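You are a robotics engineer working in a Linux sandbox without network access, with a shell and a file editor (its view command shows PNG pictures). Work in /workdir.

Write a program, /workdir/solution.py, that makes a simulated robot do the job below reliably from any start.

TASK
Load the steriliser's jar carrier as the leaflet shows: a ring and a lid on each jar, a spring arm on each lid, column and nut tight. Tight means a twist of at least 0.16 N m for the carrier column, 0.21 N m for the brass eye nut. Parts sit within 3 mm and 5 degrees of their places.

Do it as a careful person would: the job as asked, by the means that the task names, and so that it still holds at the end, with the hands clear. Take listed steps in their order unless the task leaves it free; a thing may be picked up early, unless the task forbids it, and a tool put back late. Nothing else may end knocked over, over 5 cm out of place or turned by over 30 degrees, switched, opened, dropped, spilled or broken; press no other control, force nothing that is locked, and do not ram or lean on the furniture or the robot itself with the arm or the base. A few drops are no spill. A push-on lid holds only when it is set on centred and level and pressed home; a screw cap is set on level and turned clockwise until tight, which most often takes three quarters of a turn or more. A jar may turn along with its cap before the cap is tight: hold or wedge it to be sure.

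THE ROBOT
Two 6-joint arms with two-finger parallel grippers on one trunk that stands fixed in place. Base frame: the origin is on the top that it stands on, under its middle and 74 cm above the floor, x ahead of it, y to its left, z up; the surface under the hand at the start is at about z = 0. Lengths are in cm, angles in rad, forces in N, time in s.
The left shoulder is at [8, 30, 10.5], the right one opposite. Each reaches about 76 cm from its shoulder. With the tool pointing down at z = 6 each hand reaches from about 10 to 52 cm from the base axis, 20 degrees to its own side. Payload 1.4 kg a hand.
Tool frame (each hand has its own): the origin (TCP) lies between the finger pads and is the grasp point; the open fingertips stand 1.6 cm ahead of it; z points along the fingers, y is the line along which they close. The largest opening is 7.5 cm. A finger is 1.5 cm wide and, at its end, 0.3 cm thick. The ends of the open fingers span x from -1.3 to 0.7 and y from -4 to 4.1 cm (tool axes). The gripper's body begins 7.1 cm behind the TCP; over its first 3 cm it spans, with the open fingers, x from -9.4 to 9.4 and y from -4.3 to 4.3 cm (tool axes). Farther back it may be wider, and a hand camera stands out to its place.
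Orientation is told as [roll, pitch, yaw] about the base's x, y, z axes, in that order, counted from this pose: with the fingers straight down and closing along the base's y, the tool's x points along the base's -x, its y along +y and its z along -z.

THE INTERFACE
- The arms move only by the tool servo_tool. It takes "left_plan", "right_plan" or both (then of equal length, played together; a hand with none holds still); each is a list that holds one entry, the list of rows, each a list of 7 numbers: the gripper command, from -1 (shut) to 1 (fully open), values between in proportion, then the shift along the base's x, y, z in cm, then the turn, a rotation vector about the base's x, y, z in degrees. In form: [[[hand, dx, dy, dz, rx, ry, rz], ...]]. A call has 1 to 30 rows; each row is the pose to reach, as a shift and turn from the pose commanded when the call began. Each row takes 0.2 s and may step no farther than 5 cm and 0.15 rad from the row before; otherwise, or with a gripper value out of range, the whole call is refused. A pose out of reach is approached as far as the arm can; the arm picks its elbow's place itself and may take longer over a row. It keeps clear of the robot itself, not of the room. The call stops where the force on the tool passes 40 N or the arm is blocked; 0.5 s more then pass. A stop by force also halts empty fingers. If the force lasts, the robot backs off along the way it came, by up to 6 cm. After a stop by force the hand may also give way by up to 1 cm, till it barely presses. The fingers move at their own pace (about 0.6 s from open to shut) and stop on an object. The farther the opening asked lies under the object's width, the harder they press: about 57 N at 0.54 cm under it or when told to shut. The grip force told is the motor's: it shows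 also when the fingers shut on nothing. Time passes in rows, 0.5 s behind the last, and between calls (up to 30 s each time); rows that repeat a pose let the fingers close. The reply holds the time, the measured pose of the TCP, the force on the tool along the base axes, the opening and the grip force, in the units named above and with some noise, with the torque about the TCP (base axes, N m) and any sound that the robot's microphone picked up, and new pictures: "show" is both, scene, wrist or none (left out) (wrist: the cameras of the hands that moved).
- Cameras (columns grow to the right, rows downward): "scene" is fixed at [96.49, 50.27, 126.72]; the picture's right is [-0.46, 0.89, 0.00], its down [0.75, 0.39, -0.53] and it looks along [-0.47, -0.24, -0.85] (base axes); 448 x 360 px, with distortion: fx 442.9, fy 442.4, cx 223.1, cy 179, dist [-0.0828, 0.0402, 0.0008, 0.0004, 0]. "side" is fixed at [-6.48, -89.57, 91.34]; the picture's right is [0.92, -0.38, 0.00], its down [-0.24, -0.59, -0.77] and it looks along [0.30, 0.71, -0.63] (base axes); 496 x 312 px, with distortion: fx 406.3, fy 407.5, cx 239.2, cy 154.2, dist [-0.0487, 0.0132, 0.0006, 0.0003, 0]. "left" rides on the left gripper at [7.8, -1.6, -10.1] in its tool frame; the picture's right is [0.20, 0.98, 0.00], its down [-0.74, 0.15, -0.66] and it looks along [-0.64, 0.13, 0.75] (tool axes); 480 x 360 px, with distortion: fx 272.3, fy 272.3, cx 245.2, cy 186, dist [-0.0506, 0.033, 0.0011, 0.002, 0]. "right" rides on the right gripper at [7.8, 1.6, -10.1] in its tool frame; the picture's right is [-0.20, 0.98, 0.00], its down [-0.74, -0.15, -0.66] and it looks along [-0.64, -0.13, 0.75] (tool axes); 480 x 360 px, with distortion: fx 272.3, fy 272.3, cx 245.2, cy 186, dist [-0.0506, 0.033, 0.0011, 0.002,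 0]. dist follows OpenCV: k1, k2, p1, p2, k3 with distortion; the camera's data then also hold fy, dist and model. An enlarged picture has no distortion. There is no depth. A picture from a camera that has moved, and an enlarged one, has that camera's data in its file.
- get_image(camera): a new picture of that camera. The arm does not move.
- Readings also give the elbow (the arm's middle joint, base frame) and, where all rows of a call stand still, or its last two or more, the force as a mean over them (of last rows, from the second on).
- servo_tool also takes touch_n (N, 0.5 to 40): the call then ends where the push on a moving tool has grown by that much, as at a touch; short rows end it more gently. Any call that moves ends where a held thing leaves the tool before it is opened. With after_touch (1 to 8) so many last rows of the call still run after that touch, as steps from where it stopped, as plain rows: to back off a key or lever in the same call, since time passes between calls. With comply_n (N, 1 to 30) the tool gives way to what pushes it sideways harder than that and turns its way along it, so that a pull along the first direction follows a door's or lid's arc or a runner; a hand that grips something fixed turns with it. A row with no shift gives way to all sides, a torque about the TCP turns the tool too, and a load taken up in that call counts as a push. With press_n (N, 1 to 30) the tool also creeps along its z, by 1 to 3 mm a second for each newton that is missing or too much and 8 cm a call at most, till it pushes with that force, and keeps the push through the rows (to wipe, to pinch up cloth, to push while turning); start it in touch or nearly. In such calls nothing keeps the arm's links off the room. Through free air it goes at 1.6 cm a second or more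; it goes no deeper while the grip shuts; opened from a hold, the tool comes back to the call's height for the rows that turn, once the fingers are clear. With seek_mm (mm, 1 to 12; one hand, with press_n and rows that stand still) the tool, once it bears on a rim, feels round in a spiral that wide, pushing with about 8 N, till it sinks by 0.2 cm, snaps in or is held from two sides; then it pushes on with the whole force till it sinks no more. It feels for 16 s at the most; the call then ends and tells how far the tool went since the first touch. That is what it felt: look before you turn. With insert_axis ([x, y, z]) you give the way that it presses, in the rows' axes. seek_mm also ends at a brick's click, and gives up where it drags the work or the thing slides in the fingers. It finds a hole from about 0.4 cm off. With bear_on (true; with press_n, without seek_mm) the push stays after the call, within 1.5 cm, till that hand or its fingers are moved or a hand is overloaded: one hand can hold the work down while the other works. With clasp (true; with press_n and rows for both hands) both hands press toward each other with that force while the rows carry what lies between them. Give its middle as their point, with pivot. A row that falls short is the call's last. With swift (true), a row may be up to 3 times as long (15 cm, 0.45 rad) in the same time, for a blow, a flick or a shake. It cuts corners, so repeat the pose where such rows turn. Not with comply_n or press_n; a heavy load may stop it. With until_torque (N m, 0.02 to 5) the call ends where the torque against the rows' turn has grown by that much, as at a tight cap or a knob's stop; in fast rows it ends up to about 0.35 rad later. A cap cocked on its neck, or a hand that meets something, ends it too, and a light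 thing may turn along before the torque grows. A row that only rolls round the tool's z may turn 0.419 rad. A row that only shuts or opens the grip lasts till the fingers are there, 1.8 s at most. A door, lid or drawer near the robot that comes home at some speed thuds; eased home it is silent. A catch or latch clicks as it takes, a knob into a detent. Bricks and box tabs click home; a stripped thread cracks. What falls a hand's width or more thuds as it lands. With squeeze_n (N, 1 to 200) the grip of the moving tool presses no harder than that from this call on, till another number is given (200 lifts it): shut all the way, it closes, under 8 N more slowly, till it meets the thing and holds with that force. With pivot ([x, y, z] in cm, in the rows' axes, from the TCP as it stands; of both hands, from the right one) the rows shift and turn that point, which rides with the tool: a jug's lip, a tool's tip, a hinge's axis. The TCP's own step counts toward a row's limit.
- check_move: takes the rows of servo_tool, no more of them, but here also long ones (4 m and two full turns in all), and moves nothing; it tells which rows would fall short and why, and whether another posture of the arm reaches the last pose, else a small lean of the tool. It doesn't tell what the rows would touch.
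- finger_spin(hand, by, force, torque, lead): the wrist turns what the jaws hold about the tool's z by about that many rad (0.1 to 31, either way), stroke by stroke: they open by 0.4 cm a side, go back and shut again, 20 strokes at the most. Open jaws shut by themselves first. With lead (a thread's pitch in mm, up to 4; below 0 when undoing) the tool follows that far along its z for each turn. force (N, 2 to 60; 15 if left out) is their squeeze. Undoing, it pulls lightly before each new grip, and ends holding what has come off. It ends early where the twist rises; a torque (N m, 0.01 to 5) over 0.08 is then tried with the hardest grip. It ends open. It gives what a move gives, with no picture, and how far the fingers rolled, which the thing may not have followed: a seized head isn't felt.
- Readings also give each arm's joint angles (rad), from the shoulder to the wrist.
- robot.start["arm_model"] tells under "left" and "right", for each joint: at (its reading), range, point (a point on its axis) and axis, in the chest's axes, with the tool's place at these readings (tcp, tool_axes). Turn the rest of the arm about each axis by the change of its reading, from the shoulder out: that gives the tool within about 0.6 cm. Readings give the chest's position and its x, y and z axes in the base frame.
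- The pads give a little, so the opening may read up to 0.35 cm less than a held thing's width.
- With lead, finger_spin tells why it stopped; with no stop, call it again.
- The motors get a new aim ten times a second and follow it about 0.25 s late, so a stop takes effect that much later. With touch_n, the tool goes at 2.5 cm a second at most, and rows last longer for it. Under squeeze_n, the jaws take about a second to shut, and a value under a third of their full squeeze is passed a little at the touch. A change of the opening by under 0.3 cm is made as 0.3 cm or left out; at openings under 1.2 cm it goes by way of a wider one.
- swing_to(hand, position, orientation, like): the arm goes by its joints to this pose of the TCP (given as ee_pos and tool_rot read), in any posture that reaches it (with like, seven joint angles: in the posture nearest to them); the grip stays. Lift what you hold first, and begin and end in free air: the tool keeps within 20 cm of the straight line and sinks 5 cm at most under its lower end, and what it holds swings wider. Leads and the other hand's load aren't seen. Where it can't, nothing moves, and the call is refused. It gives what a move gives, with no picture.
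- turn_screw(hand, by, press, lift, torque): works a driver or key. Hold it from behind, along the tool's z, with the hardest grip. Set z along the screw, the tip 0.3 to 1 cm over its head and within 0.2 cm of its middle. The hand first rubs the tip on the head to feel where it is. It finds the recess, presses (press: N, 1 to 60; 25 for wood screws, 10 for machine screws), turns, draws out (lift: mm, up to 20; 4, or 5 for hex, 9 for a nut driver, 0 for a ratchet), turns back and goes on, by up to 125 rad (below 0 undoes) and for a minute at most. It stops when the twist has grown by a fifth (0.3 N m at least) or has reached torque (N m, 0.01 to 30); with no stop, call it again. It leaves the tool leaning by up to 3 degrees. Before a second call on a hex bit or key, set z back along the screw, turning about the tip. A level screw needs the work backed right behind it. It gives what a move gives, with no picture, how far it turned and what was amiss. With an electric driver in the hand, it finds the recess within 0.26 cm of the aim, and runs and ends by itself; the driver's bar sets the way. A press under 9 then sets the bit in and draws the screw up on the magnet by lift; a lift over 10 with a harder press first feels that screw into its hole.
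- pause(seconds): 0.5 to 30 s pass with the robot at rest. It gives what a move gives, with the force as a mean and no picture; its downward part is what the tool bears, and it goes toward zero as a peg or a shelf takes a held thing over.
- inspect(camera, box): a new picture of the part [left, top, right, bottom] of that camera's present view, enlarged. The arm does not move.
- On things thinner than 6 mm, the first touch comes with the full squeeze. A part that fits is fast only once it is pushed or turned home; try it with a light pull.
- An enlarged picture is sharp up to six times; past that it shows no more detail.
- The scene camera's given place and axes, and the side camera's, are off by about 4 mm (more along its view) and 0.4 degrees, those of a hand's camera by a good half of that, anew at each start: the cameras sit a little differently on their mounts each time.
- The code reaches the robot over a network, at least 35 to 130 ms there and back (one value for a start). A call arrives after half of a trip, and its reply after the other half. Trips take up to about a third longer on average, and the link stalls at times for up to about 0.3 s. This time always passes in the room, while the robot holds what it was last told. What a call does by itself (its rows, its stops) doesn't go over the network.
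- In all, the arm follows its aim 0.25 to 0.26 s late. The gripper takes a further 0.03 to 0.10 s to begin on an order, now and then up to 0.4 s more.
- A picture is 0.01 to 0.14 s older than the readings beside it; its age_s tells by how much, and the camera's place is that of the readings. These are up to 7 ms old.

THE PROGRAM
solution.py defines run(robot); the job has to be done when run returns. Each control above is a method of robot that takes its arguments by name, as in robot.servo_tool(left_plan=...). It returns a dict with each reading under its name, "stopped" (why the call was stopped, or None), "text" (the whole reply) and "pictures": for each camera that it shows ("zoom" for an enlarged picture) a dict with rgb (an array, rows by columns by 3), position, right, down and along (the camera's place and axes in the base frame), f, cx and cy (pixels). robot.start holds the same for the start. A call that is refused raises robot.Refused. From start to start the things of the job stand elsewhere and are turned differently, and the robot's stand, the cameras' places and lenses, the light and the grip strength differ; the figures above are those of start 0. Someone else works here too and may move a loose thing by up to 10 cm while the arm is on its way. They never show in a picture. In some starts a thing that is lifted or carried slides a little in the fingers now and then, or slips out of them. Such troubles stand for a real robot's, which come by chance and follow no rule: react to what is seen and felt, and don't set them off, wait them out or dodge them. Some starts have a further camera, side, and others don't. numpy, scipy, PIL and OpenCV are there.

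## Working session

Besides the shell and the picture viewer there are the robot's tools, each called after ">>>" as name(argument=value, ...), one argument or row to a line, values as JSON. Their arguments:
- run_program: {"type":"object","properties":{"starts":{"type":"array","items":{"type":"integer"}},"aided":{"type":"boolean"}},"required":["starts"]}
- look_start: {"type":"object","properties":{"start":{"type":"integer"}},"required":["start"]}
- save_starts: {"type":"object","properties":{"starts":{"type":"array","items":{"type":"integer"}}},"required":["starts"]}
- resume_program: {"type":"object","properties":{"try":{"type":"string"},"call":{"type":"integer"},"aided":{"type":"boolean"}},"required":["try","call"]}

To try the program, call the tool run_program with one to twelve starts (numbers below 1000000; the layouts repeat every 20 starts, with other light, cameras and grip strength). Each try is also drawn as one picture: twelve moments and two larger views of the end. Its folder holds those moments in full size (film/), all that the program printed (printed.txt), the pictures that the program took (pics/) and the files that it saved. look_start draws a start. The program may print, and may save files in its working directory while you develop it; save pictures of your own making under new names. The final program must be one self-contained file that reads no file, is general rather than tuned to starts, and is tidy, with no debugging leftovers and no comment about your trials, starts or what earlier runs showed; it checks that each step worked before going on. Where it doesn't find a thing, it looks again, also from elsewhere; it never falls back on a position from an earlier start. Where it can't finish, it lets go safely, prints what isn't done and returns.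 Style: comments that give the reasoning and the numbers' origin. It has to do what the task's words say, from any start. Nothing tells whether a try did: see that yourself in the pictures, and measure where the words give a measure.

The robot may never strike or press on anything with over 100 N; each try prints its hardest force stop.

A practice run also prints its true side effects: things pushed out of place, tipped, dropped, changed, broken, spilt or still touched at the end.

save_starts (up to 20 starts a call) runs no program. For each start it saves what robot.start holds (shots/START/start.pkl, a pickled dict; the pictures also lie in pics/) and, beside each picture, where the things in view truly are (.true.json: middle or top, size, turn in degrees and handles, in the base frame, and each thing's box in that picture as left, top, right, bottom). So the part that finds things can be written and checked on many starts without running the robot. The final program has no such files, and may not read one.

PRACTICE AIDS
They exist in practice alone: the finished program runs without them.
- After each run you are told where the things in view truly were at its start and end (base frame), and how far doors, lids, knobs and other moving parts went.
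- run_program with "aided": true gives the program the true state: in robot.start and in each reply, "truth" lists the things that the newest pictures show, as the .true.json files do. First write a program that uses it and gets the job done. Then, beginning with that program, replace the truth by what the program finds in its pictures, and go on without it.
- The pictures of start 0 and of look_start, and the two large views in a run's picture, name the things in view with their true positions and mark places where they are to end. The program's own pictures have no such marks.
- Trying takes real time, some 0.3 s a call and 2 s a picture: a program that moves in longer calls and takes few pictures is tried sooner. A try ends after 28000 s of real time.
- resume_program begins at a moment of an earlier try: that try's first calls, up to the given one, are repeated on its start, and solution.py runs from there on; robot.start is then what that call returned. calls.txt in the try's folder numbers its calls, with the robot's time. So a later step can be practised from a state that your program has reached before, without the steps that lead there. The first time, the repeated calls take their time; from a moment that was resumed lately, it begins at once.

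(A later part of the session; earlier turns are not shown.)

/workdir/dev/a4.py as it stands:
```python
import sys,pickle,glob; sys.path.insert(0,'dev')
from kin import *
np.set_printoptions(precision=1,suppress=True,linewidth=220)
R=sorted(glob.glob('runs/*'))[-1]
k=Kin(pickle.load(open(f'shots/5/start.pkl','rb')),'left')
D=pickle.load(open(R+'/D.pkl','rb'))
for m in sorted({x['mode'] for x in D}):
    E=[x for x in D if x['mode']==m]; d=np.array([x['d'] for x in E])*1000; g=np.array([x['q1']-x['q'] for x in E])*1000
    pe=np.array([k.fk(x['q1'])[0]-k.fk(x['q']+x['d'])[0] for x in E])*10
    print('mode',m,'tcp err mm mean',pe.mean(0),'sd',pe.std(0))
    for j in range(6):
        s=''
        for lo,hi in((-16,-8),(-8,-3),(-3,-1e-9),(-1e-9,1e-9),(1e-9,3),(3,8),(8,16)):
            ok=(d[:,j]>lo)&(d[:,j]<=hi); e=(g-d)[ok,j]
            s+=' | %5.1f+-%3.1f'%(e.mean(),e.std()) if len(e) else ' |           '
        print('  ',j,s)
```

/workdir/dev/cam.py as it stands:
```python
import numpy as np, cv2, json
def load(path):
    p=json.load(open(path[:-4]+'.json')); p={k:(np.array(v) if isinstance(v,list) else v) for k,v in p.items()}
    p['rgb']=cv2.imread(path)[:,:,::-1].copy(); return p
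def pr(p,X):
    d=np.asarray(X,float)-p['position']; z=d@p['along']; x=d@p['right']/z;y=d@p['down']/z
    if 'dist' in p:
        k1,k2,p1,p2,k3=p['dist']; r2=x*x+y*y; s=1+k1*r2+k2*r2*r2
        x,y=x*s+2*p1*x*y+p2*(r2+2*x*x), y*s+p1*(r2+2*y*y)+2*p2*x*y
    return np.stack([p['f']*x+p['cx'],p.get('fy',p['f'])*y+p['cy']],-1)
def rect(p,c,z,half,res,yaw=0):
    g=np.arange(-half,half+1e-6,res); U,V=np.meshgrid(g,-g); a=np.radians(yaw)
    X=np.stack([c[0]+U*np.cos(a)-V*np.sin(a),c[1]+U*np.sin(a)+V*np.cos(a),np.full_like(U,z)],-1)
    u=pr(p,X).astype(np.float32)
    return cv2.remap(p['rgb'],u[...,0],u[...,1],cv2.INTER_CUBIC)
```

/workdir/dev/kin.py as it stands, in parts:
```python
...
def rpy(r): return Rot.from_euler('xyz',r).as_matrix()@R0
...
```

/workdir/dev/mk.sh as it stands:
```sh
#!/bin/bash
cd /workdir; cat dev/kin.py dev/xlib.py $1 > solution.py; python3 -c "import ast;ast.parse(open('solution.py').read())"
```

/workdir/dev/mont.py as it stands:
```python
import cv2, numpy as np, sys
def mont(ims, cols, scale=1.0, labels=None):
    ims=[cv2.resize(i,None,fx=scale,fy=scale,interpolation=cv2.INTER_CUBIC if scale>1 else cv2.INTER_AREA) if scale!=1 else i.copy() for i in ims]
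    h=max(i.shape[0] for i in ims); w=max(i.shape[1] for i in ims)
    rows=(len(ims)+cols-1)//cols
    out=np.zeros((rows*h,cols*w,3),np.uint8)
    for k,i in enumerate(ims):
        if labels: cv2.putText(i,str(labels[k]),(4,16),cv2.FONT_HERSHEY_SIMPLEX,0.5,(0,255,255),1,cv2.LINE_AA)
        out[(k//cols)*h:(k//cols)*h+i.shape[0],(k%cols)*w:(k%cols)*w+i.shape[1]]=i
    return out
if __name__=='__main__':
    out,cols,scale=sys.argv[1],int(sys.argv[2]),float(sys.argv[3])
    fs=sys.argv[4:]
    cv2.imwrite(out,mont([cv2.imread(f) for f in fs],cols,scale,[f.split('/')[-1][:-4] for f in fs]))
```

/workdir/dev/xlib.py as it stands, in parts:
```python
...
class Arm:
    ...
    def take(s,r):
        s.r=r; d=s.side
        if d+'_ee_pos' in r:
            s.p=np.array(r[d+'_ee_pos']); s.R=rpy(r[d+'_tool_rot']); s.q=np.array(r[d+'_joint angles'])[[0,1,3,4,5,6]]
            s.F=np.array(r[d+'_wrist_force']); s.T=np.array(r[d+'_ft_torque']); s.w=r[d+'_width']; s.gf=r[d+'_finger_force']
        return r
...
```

>>> run_program(
  starts=[5],
  aided=true,
)

```text
start 5: the program ran to its end; ended at 440 s after 242 calls; force stops 0; side effects: none; picture: runs/006_start5/film.png
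truly, at the start (base frame, cm): round carrier base middle [27.5, 29.6, 1.0], turned -89.0 degrees; small cherry jar middle [1.1, 64.2, 3.5], turned -106.0 degrees; rubber jar ring middle [21.7, 12.7, 1.8], turned -91.0 degrees; glass jar lid middle [28.7, 1.3, 1.5], turned -180.0 degrees; small cherry jar middle [12.6, 62.6, 3.5], turned 12.0 degrees; rubber jar ring middle [21.5, 3.2, 1.8], turned -91.0 degrees; glass jar lid middle [34.2, -10.4, 1.5], turned 144.0 degrees; small cherry jar middle [30.8, 70.5, 4.3], turned -90.0 degrees; rubber jar ring middle [21.4, -6.3, 1.8], turned -91.0 degrees; glass jar lid middle [39.7, 12.4, 1.5], turned -91.0 degrees; small cherry jar middle [39.8, 70.5, 4.3], turned -90.0 degrees; rubber jar ring middle [30.7, 12.5, 1.8], turned -91.0 degrees; glass jar lid middle [45.3, -3.9, 1.2], turned 73.0 degrees; four-armed lid spring middle [33.6, 46.5, 1.5], turned 75.0 degrees; carrier column middle [12.8, 49.5, 1.4], turned 91.0 degrees; brass eye nut middle [38.2, -3.6, 2.2], turned 24.0 degrees
truly, at the end (base frame, cm): round carrier base middle [27.5, 29.6, 1.0], turned -89.0 degrees; small cherry jar middle [1.1, 64.2, 3.5], turned -106.0 degrees; rubber jar ring middle [21.7, 12.7, 1.8], turned -91.0 degrees; glass jar lid middle [28.7, 1.3, 1.5], turned -180.0 degrees; small cherry jar middle [12.6, 62.6, 3.5], turned 12.0 degrees; rubber jar ring middle [21.5, 3.2, 1.8], turned -91.0 degrees; glass jar lid middle [34.2, -10.4, 1.5], turned 144.0 degrees; small cherry jar middle [30.8, 70.5, 4.3], turned -90.0 degrees; rubber jar ring middle [21.4, -6.3, 1.8], turned -91.0 degrees; glass jar lid middle [39.7, 12.4, 1.5], turned -91.0 degrees; small cherry jar middle [39.8, 70.5, 4.3], turned -90.0 degrees; rubber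 jar ring middle [30.7, 12.5, 1.8], turned -91.0 degrees; glass jar lid middle [45.3, -3.9, 1.2], turned 73.0 degrees; four-armed lid spring middle [33.6, 46.5, 1.5], turned 75.0 degrees; carrier column middle [12.8, 49.5, 1.4], turned 91.0 degrees; brass eye nut middle [38.2, -3.6, 2.2], turned 24.0 degrees
```

```bash
cd /workdir; python3 dev/a4.py
```

```text
mode 0 tcp err mm mean [-0.6  0.1 -1. ] sd [2.  1.3 2.1]
   0  |   0.8+-1.7 |  -0.7+-1.6 |  -0.7+-0.9 |   0.1+-1.3 |   0.2+-1.5 |  -0.2+-2.2 |   0.3+-2.1
   1  |  11.6+-2.9 |   5.7+-2.0 |   2.0+-0.9 |  -0.3+-0.9 |   0.4+-1.1 |  -3.5+-1.9 |  -6.4+-1.5
   2  |   8.9+-1.7 |   4.8+-1.6 |   1.7+-0.5 |  -0.7+-1.8 |  -2.5+-0.5 |  -3.8+-1.3 |  -7.9+-3.0
   3  |   7.4+-1.3 |   3.2+-1.7 |   0.5+-1.2 |   0.3+-0.9 |  -0.3+-2.1 |  -3.5+-2.0 |  -4.8+-2.4
   4  |   6.6+-1.4 |   3.1+-1.5 |   2.2+-0.0 |  -0.2+-1.4 |  -1.4+-1.1 |  -3.9+-2.0 |  -6.6+-1.1
   5  |   7.5+-2.0 |   4.2+-1.7 |   1.8+-0.7 |  -0.0+-1.6 |  -2.2+-1.2 |  -3.4+-1.7 |  -7.6+-1.3
mode 1 tcp err mm mean [-0.5 -0.2 -0.9] sd [0.7 0.8 1. ]
   0  |   0.0+-2.8 |  -1.0+-2.4 |  -1.6+-2.1 |   0.7+-1.1 |   3.3+-1.8 |   4.5+-1.5 |   4.1+-1.2
   1  |   7.4+-2.3 |   4.2+-1.8 |   0.9+-1.3 |  -0.2+-1.1 |   0.0+-0.2 |   0.6+-1.6 |   0.2+-3.4
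   2  |   2.6+-3.5 |   2.6+-1.1 |   0.6+-1.3 |  -0.2+-1.3 |  -0.2+-1.7 |   1.1+-2.0 |   0.6+-5.2
   3  |  -1.0+-2.7 |  -2.3+-2.8 |  -1.0+-1.9 |  -0.0+-1.3 |   1.9+-1.2 |   2.5+-2.1 |   2.9+-2.6
   4  |  -1.4+-1.8 |   0.1+-1.5 |  -2.0+-2.6 |  -0.2+-0.8 |  -0.1+-0.9 |   0.2+-1.3 |  -0.4+-2.1
   5  |   2.7+-2.4 |   4.5+-1.7 |   0.3+-1.1 |   0.2+-1.4 |   1.0+-1.7 |   0.1+-2.4 |  -1.0+-2.6
mode 2 tcp err mm mean [-0.4 -0.1 -1.2] sd [0.8 0.5 1.1]
   0  |  -0.0+-1.1 |  -0.1+-0.7 |  -1.2+-0.9 |  -0.1+-1.2 |   3.3+-1.6 |   2.2+-1.0 |   1.9+-1.2
   1  |   9.9+-1.9 |   5.2+-1.3 |   0.9+-1.7 |   0.1+-0.6 |            |            |  -0.3+-3.1
   2  |   3.0+-2.1 |   1.0+-2.3 |  -1.7+-1.6 |   0.5+-1.4 |   1.3+-1.3 |   0.1+-2.9 |  -2.4+-1.9
   3  |  -0.3+-1.7 |  -1.7+-1.4 |  -2.3+-1.6 |   0.4+-1.7 |   5.9+-1.8 |   4.0+-1.5 |   1.7+-2.5
   4  |   0.1+-2.0 |  -1.7+-0.8 |  -0.0+-1.4 |   0.2+-0.7 |   1.6+-1.0 |   0.3+-1.3 |  -0.9+-2.3
   5  |   5.2+-2.4 |   3.1+-1.3 |   0.2+-0.1 |   0.0+-1.5 |   0.7+-1.7 |  -1.1+-2.0 |  -2.1+-2.8
mode 3 tcp err mm mean [-0.6 -0.3 -1.3] sd [1.7 0.9 1.6]
   0  |   3.5+-1.2 |   2.7+-1.5 |   1.3+-2.1 |   1.8+-1.8 |   3.0+-0.8 |   1.1+-0.7 |   1.3+-0.8
   1  |  12.1+-2.4 |   5.5+-1.7 |   1.4+-1.3 |   0.2+-0.9 |            |            |  -7.8+-0.0
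   2  |   8.0+-2.1 |   5.3+-1.2 |   1.7+-1.3 |  -0.1+-1.2 |  -1.6+-1.0 |  -4.3+-1.5 |  -6.0+-2.7
   3  |   7.1+-1.6 |   4.1+-1.4 |   1.6+-0.3 |   0.8+-1.0 |   2.1+-0.0 |  -3.1+-0.9 |  -5.7+-1.6
   4  |   6.6+-0.9 |   4.1+-1.3 |   1.5+-1.2 |   0.2+-0.8 |  -0.6+-1.3 |  -3.9+-0.4 |  -6.5+-0.9
   5  |   8.5+-1.7 |   5.7+-1.7 |   1.7+-1.5 |   1.3+-1.5 |  -0.8+-0.1 |  -2.1+-1.3 |  -5.0+-1.1
```

```bash
cd /workdir
python3 - <<'E'
import sys,pickle; sys.path.insert(0,'dev')
from mont import *
ims=[]
for i in range(0,20,2):
    for c,bx in (('left',[(140,115),(295,140)]),('right',[(145,150),(295,120)])):
        im=cv2.imread(f'shots/{i}/pics/000_{c}.png')
        ims.append(np.hstack([im[y:y+60,x:x+48] for x,y in bx]))
cv2.imwrite('v/a.png',mont(ims,4,4))
E
```

```text
(no output)
```

View /workdir/v/a.png

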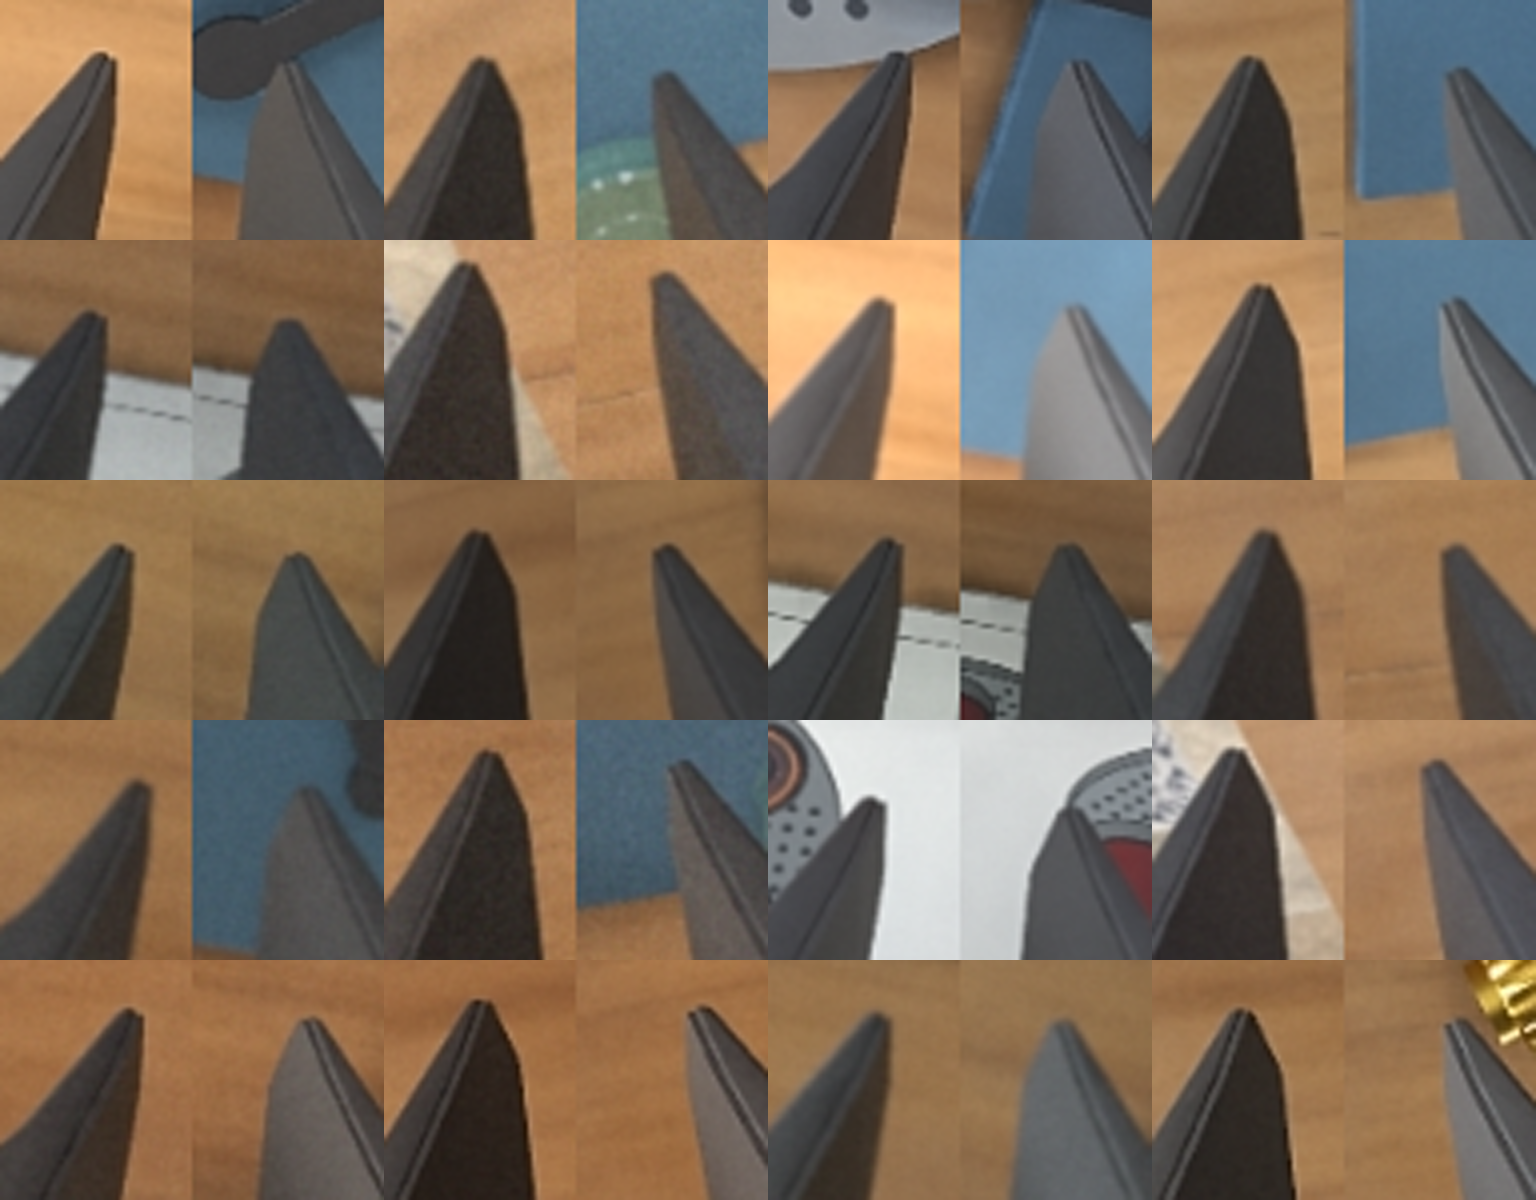

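```bash
cd /workdir; python3 - <<'E'
import sys,pickle; sys.path.insert(0,'dev')
from mont import *
from cam import *
from kin import *
out=[]
for c in ('left','right'):
    G=np.zeros((360,480),np.float32)
    ref=None
    S=[]
    for i in range(20):
        im=cv2.imread(f'shots/{i}/pics/000_{c}.png').astype(np.float32)
        S.append(im)
    m=np.median(np.array(S),0)
    out.append(cv2.resize(m[110:360],None,fx=3,fy=3,interpolation=cv2.INTER_CUBIC))
    s=pickle.load(open('shots/0/start.pkl','rb')); p=s['pictures'][c]; R=rpy(s[c+'_tool_rot']); t=np.array(s[c+'_ee_pos'])
    ms=[]
    for i in range(20):
        s=pickle.load(open(f'shots/{i}/start.pkl','rb')); p=s['pictures'][c]; R=rpy(s[c+'_tool_rot']); t=np.array(s[c+'_ee_pos'])
        ms.append(np.r_[R.T@(p['position']-t),R.T@p['right'],R.T@p['down'],R.T@p['along'],p['f'],p['cx'],p['cy'],p['dist']])
    print(c,np.mean(ms,0).round(4),np.std(ms,0).round(4))
im=np.vstack(out).clip(0,255).astype(np.uint8)
for o in (0,750):
  for x in range(0,480,20):
    cv2.line(im,(x*3+1,o),(x*3+1,o+8),(0,255,255)); cv2.putText(im,str(x),(x*3-8,o+20),0,0.35,(0,255,255))
  for y in range(120,360,20):
    cv2.line(im,(0,o+(y-110)*3+1),(8,o+(y-110)*3+1),(0,255,255)); cv2.putText(im,str(y),(10,o+(y-110)*3+4),0,0.35,(0,255,255))
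cv2.imwrite('v/a.png',im)
E
```

```text
left [ 7.82930e+00 -1.61390e+00 -1.00537e+01  2.02900e-01  9.79200e-01
 -2.00000e-04 -7.38500e-01  1.52900e-01 -6.56700e-01 -6.43000e-01
  1.33400e-01  7.54200e-01  2.72300e+02  2.45200e+02  1.86000e+02
 -5.06000e-02  3.30000e-02  1.10000e-03  2.00000e-03  0.00000e+00] [0.0502 0.0641 0.0164 0.0012 0.0002 0.0014 0.0007 0.0012 0.0008 0.0008
 0.0014 0.0007 0.     0.     0.     0.     0.     0.     0.     0.    ]
right [ 7.82330e+00  1.63320e+00 -1.00317e+01 -2.02600e-01  9.79300e-01
 -2.00000e-04 -7.38700e-01 -1.52900e-01 -6.56500e-01 -6.42900e-01
 -1.32900e-01  7.54300e-01  2.72300e+02  2.45200e+02  1.86000e+02
 -5.06000e-02  3.30000e-02  1.10000e-03  2.00000e-03  0.00000e+00] [0.0744 0.0719 0.0176 0.0011 0.0002 0.0011 0.0007 0.0012 0.0007 0.0008
 0.001  0.0006 0.     0.     0.     0.     0.     0.     0.     0.    ]
```

View /workdir/v/a.png

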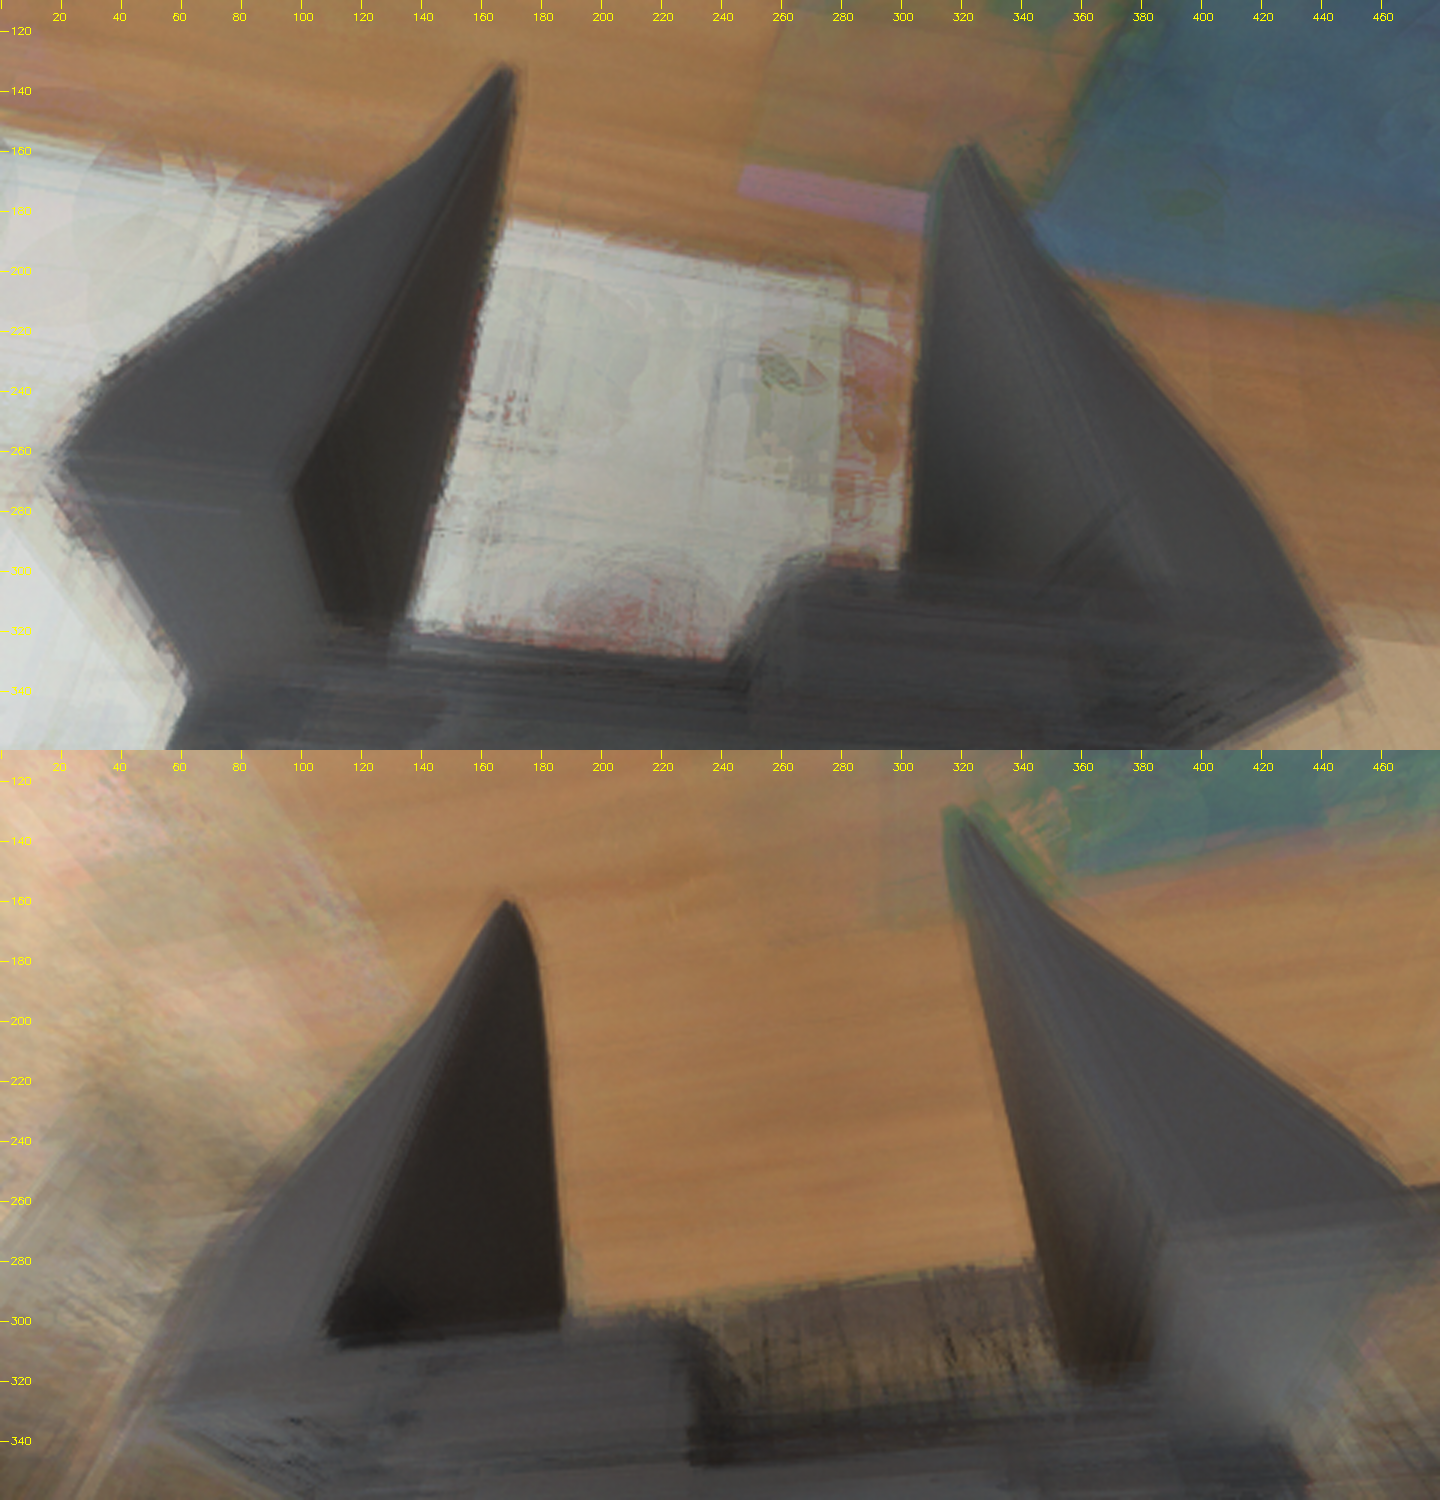

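```bash
cd /workdir; python3 - <<'E'
import sys,pickle; sys.path.insert(0,'dev')
from kin import *
from cam import *
np.set_printoptions(precision=3,suppress=True,linewidth=220)
for R in ('runs/003_start0','runs/004_start2','runs/004_start5'):
    L=[e for e in pickle.load(open(R+'/log.pkl','rb')) if e['cam']=='left']
    m=np.array([np.r_[e['R'].T@(e['pic']['position']-e['p']),e['R'].T@e['pic']['right'],e['R'].T@e['pic']['along']] for e in L])
    print(m.mean(0),m.std(0)); print(m[[0,3,5,-1,-3,-6],:3].ravel())
p=dict(position=np.array([7.83,-1.62,-10.04]),right=np.array([.2028,.9792,0]),down=np.array([-.7386,.1529,-.6566]),along=np.array([-.643,.1332,.7542]),f=272.3,fy=272.3,cx=245.2,cy=186.,dist=np.array([-0.0506,0.033,0.0011,0.002,0]))
def by(u,y):
    K=np.array([[272.3,0,245.2],[0,272.3,186],[0,0,1]]); a,b=cv2.undistortPoints(np.array([[u]],float),K,p['dist'])[0,0]
    d=a*p['right']+b*p['down']+p['along']; return p['position']+d*(y-p['position'][1])/d[1]
for u in ((320,157),(311,175),(303,295),(380,280)): print(u,by(u,3.75))
for u in ((171,133),(170,150),(136,315),(98,272)): print(u,by(u,-3.75))
E
```

```text
[  7.769  -1.63  -10.054   0.203   0.979   0.001  -0.643   0.132   0.754] [0.031 0.043 0.025 0.001 0.    0.001 0.002 0.001 0.001]
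[  7.777  -1.672 -10.068   7.83   -1.637 -10.062   7.769  -1.554 -10.054   7.74   -1.674  -9.98    7.782  -1.681 -10.094   7.752  -1.649 -10.044]
[  7.904  -1.649 -10.054   0.201   0.98   -0.001  -0.644   0.133   0.754] [0.064 0.059 0.069 0.006 0.001 0.004 0.004 0.006 0.003]
[  7.916  -1.679 -10.02    7.886  -1.636 -10.066   7.931  -1.67  -10.054   7.954  -1.665  -9.889   7.893  -1.607 -10.073   8.147  -1.413 -10.249]
[  7.769  -1.626 -10.05    0.203   0.979   0.     -0.644   0.133   0.753] [0.045 0.047 0.039 0.005 0.001 0.003 0.002 0.005 0.002]
[  7.759  -1.626 -10.053   7.749  -1.616 -10.053   7.787  -1.641 -10.057   7.845  -1.659 -10.054   7.83   -1.507 -10.042   7.788  -1.53  -10.067]
(320, 157) [0.771 3.75  1.413]
(311, 175) [-0.49  3.75  1.48]
(303, 295) [-4.104  3.75  -3.529]
(380, 280) [ 1.483  3.75  -5.869]
(171, 133) [ 0.71  -3.75   1.312]
(170, 150) [-0.203 -3.75   1.208]
(136, 315) [-4.102 -3.75  -5.199]
(98, 272) [ 1.912 -3.75  -6.795]
```

```bash
cd /workdir; df -h . | tail -1; python3 - <<'E'
import sys,pickle; sys.path.insert(0,'dev')
from kin import *
from cam import *
from mont import mont
np.set_printoptions(precision=2,suppress=True,linewidth=220)
p=dict(position=np.array([7.83,-1.62,-10.04]),right=np.array([.2028,.9792,0]),down=np.array([-.7386,.1529,-.6566]),along=np.array([-.643,.1332,.7542]),f=272.3,fy=272.3,cx=245.2,cy=186.,dist=np.array([-0.0506,0.033,0.0011,0.002,0]))
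def by(u,n,c):
    K=np.array([[272.3,0,245.2],[0,272.3,186],[0,0,1]]); a,b=cv2.undistortPoints(np.array([[u]],float),K,p['dist'])[0,0]
    d=a*p['right']+b*p['down']+p['along']; return p['position']+d*(c-p['position']@n)/(d@n)
n=np.array([1,0,0.2])
for u in ((166,131),(140,162),(35,240),(17,265),(63,335),(325,158),(350,200),(412,268),(450,330),(262,298),(245,330),(136,322)): print(u,by(u,n,1.03))
a=cv2.imread('runs/003_start0/shut_R.png'); b=cv2.imread('runs/003_start0/rubber.png')
cv2.imwrite('v/a.png',mont([a[120:],b[120:]],1,2))
E
```

```text
/dev/vda        252G  1.5G   80G   2% /
(166, 131) [ 0.77 -3.99  1.32]
(140, 162) [ 1.46 -4.17 -2.15]
(35, 240) [ 2.32 -5.15 -6.44]
(17, 265) [ 2.46 -5.06 -7.13]
(63, 335) [ 2.71 -3.56 -8.38]
(325, 158) [0.74 4.05 1.46]
(350, 200) [ 1.53  3.81 -2.51]
(412, 268) [ 2.2   4.35 -5.84]
(450, 330) [ 2.56  4.11 -7.64]
(262, 298) [ 2.49 -0.15 -7.29]
(245, 330) [ 2.63 -0.55 -8.02]
(136, 322) [ 2.64 -2.51 -8.05]
```

View /workdir/v/a.png

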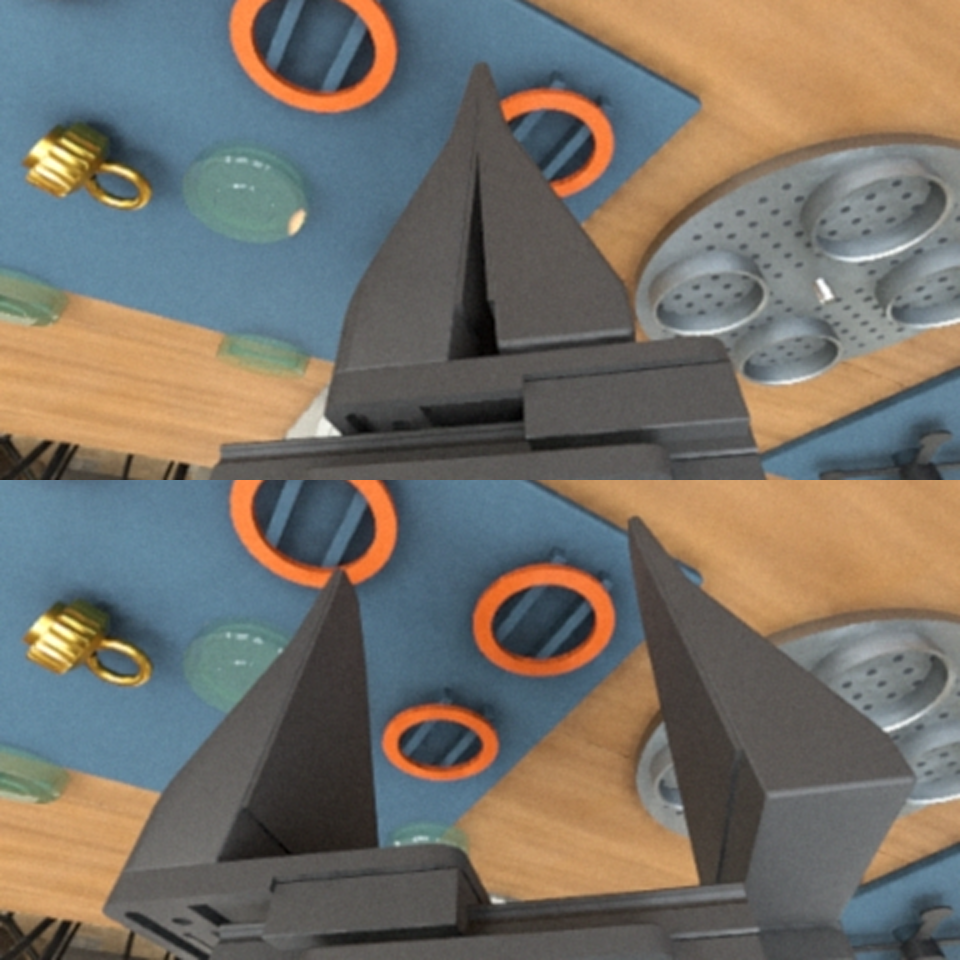

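```bash
cd /workdir; python3 - <<'E'
import numpy as np,cv2
np.set_printoptions(precision=2,suppress=True,linewidth=220)
p=dict(position=np.array([7.83,1.62,-10.04]),right=np.array([-.2028,.9792,0]),down=np.array([-.7386,-.1529,-.6566]),along=np.array([-.643,-.1332,.7542]),dist=np.array([-0.0506,0.033,0.0011,0.002,0]))
K=np.array([[272.3,0,245.2],[0,272.3,186],[0,0,1]])
def ray(u):
    a,b=cv2.undistortPoints(np.array([[u]],float),K,p['dist'])[0,0]; return a*p['right']+b*p['down']+p['along']
for sh,op,s in (((634,335),(912,778),1),((622,280),(885,730),1),((500,345),(765,797),1),((486,63),(637,518),1),((477,63),(340,570),-1),((328,415),(105,912),-1),((350,300),(175,778),-1),((725,345),(462,852),-1),((448,358),(222,862),-1),((503,120),(680,580),1)):
    a=ray((sh[0]/2,sh[1]/2+120)); b=ray((op[0]/2,(op[1]-480)/2+120))
    t,res,*_=np.linalg.lstsq(np.c_[-a,b],np.array([0,s*3.745,0]),rcond=None)
    print(p['position']+a*t[0],np.sqrt(res))
E
```

```text
[ 0.29  2.15 -6.11] [0.09]
[ 0.49  2.13 -5.32] [0.02]
[ 0.36  0.21 -6.09] [0.]
[ 0.34 -0.05  1.41] [0.02]
[ 0.28 -0.29  1.58] [0.07]
[ 0.22 -2.38 -6.84] [0.02]
[-0.36 -2.73 -4.54] [0.41]
[ 0.2   3.35 -6.35] [0.01]
[ 0.28 -0.59 -6.17] [0.05]
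[ 0.36  0.35 -0.95] [0.16]
```

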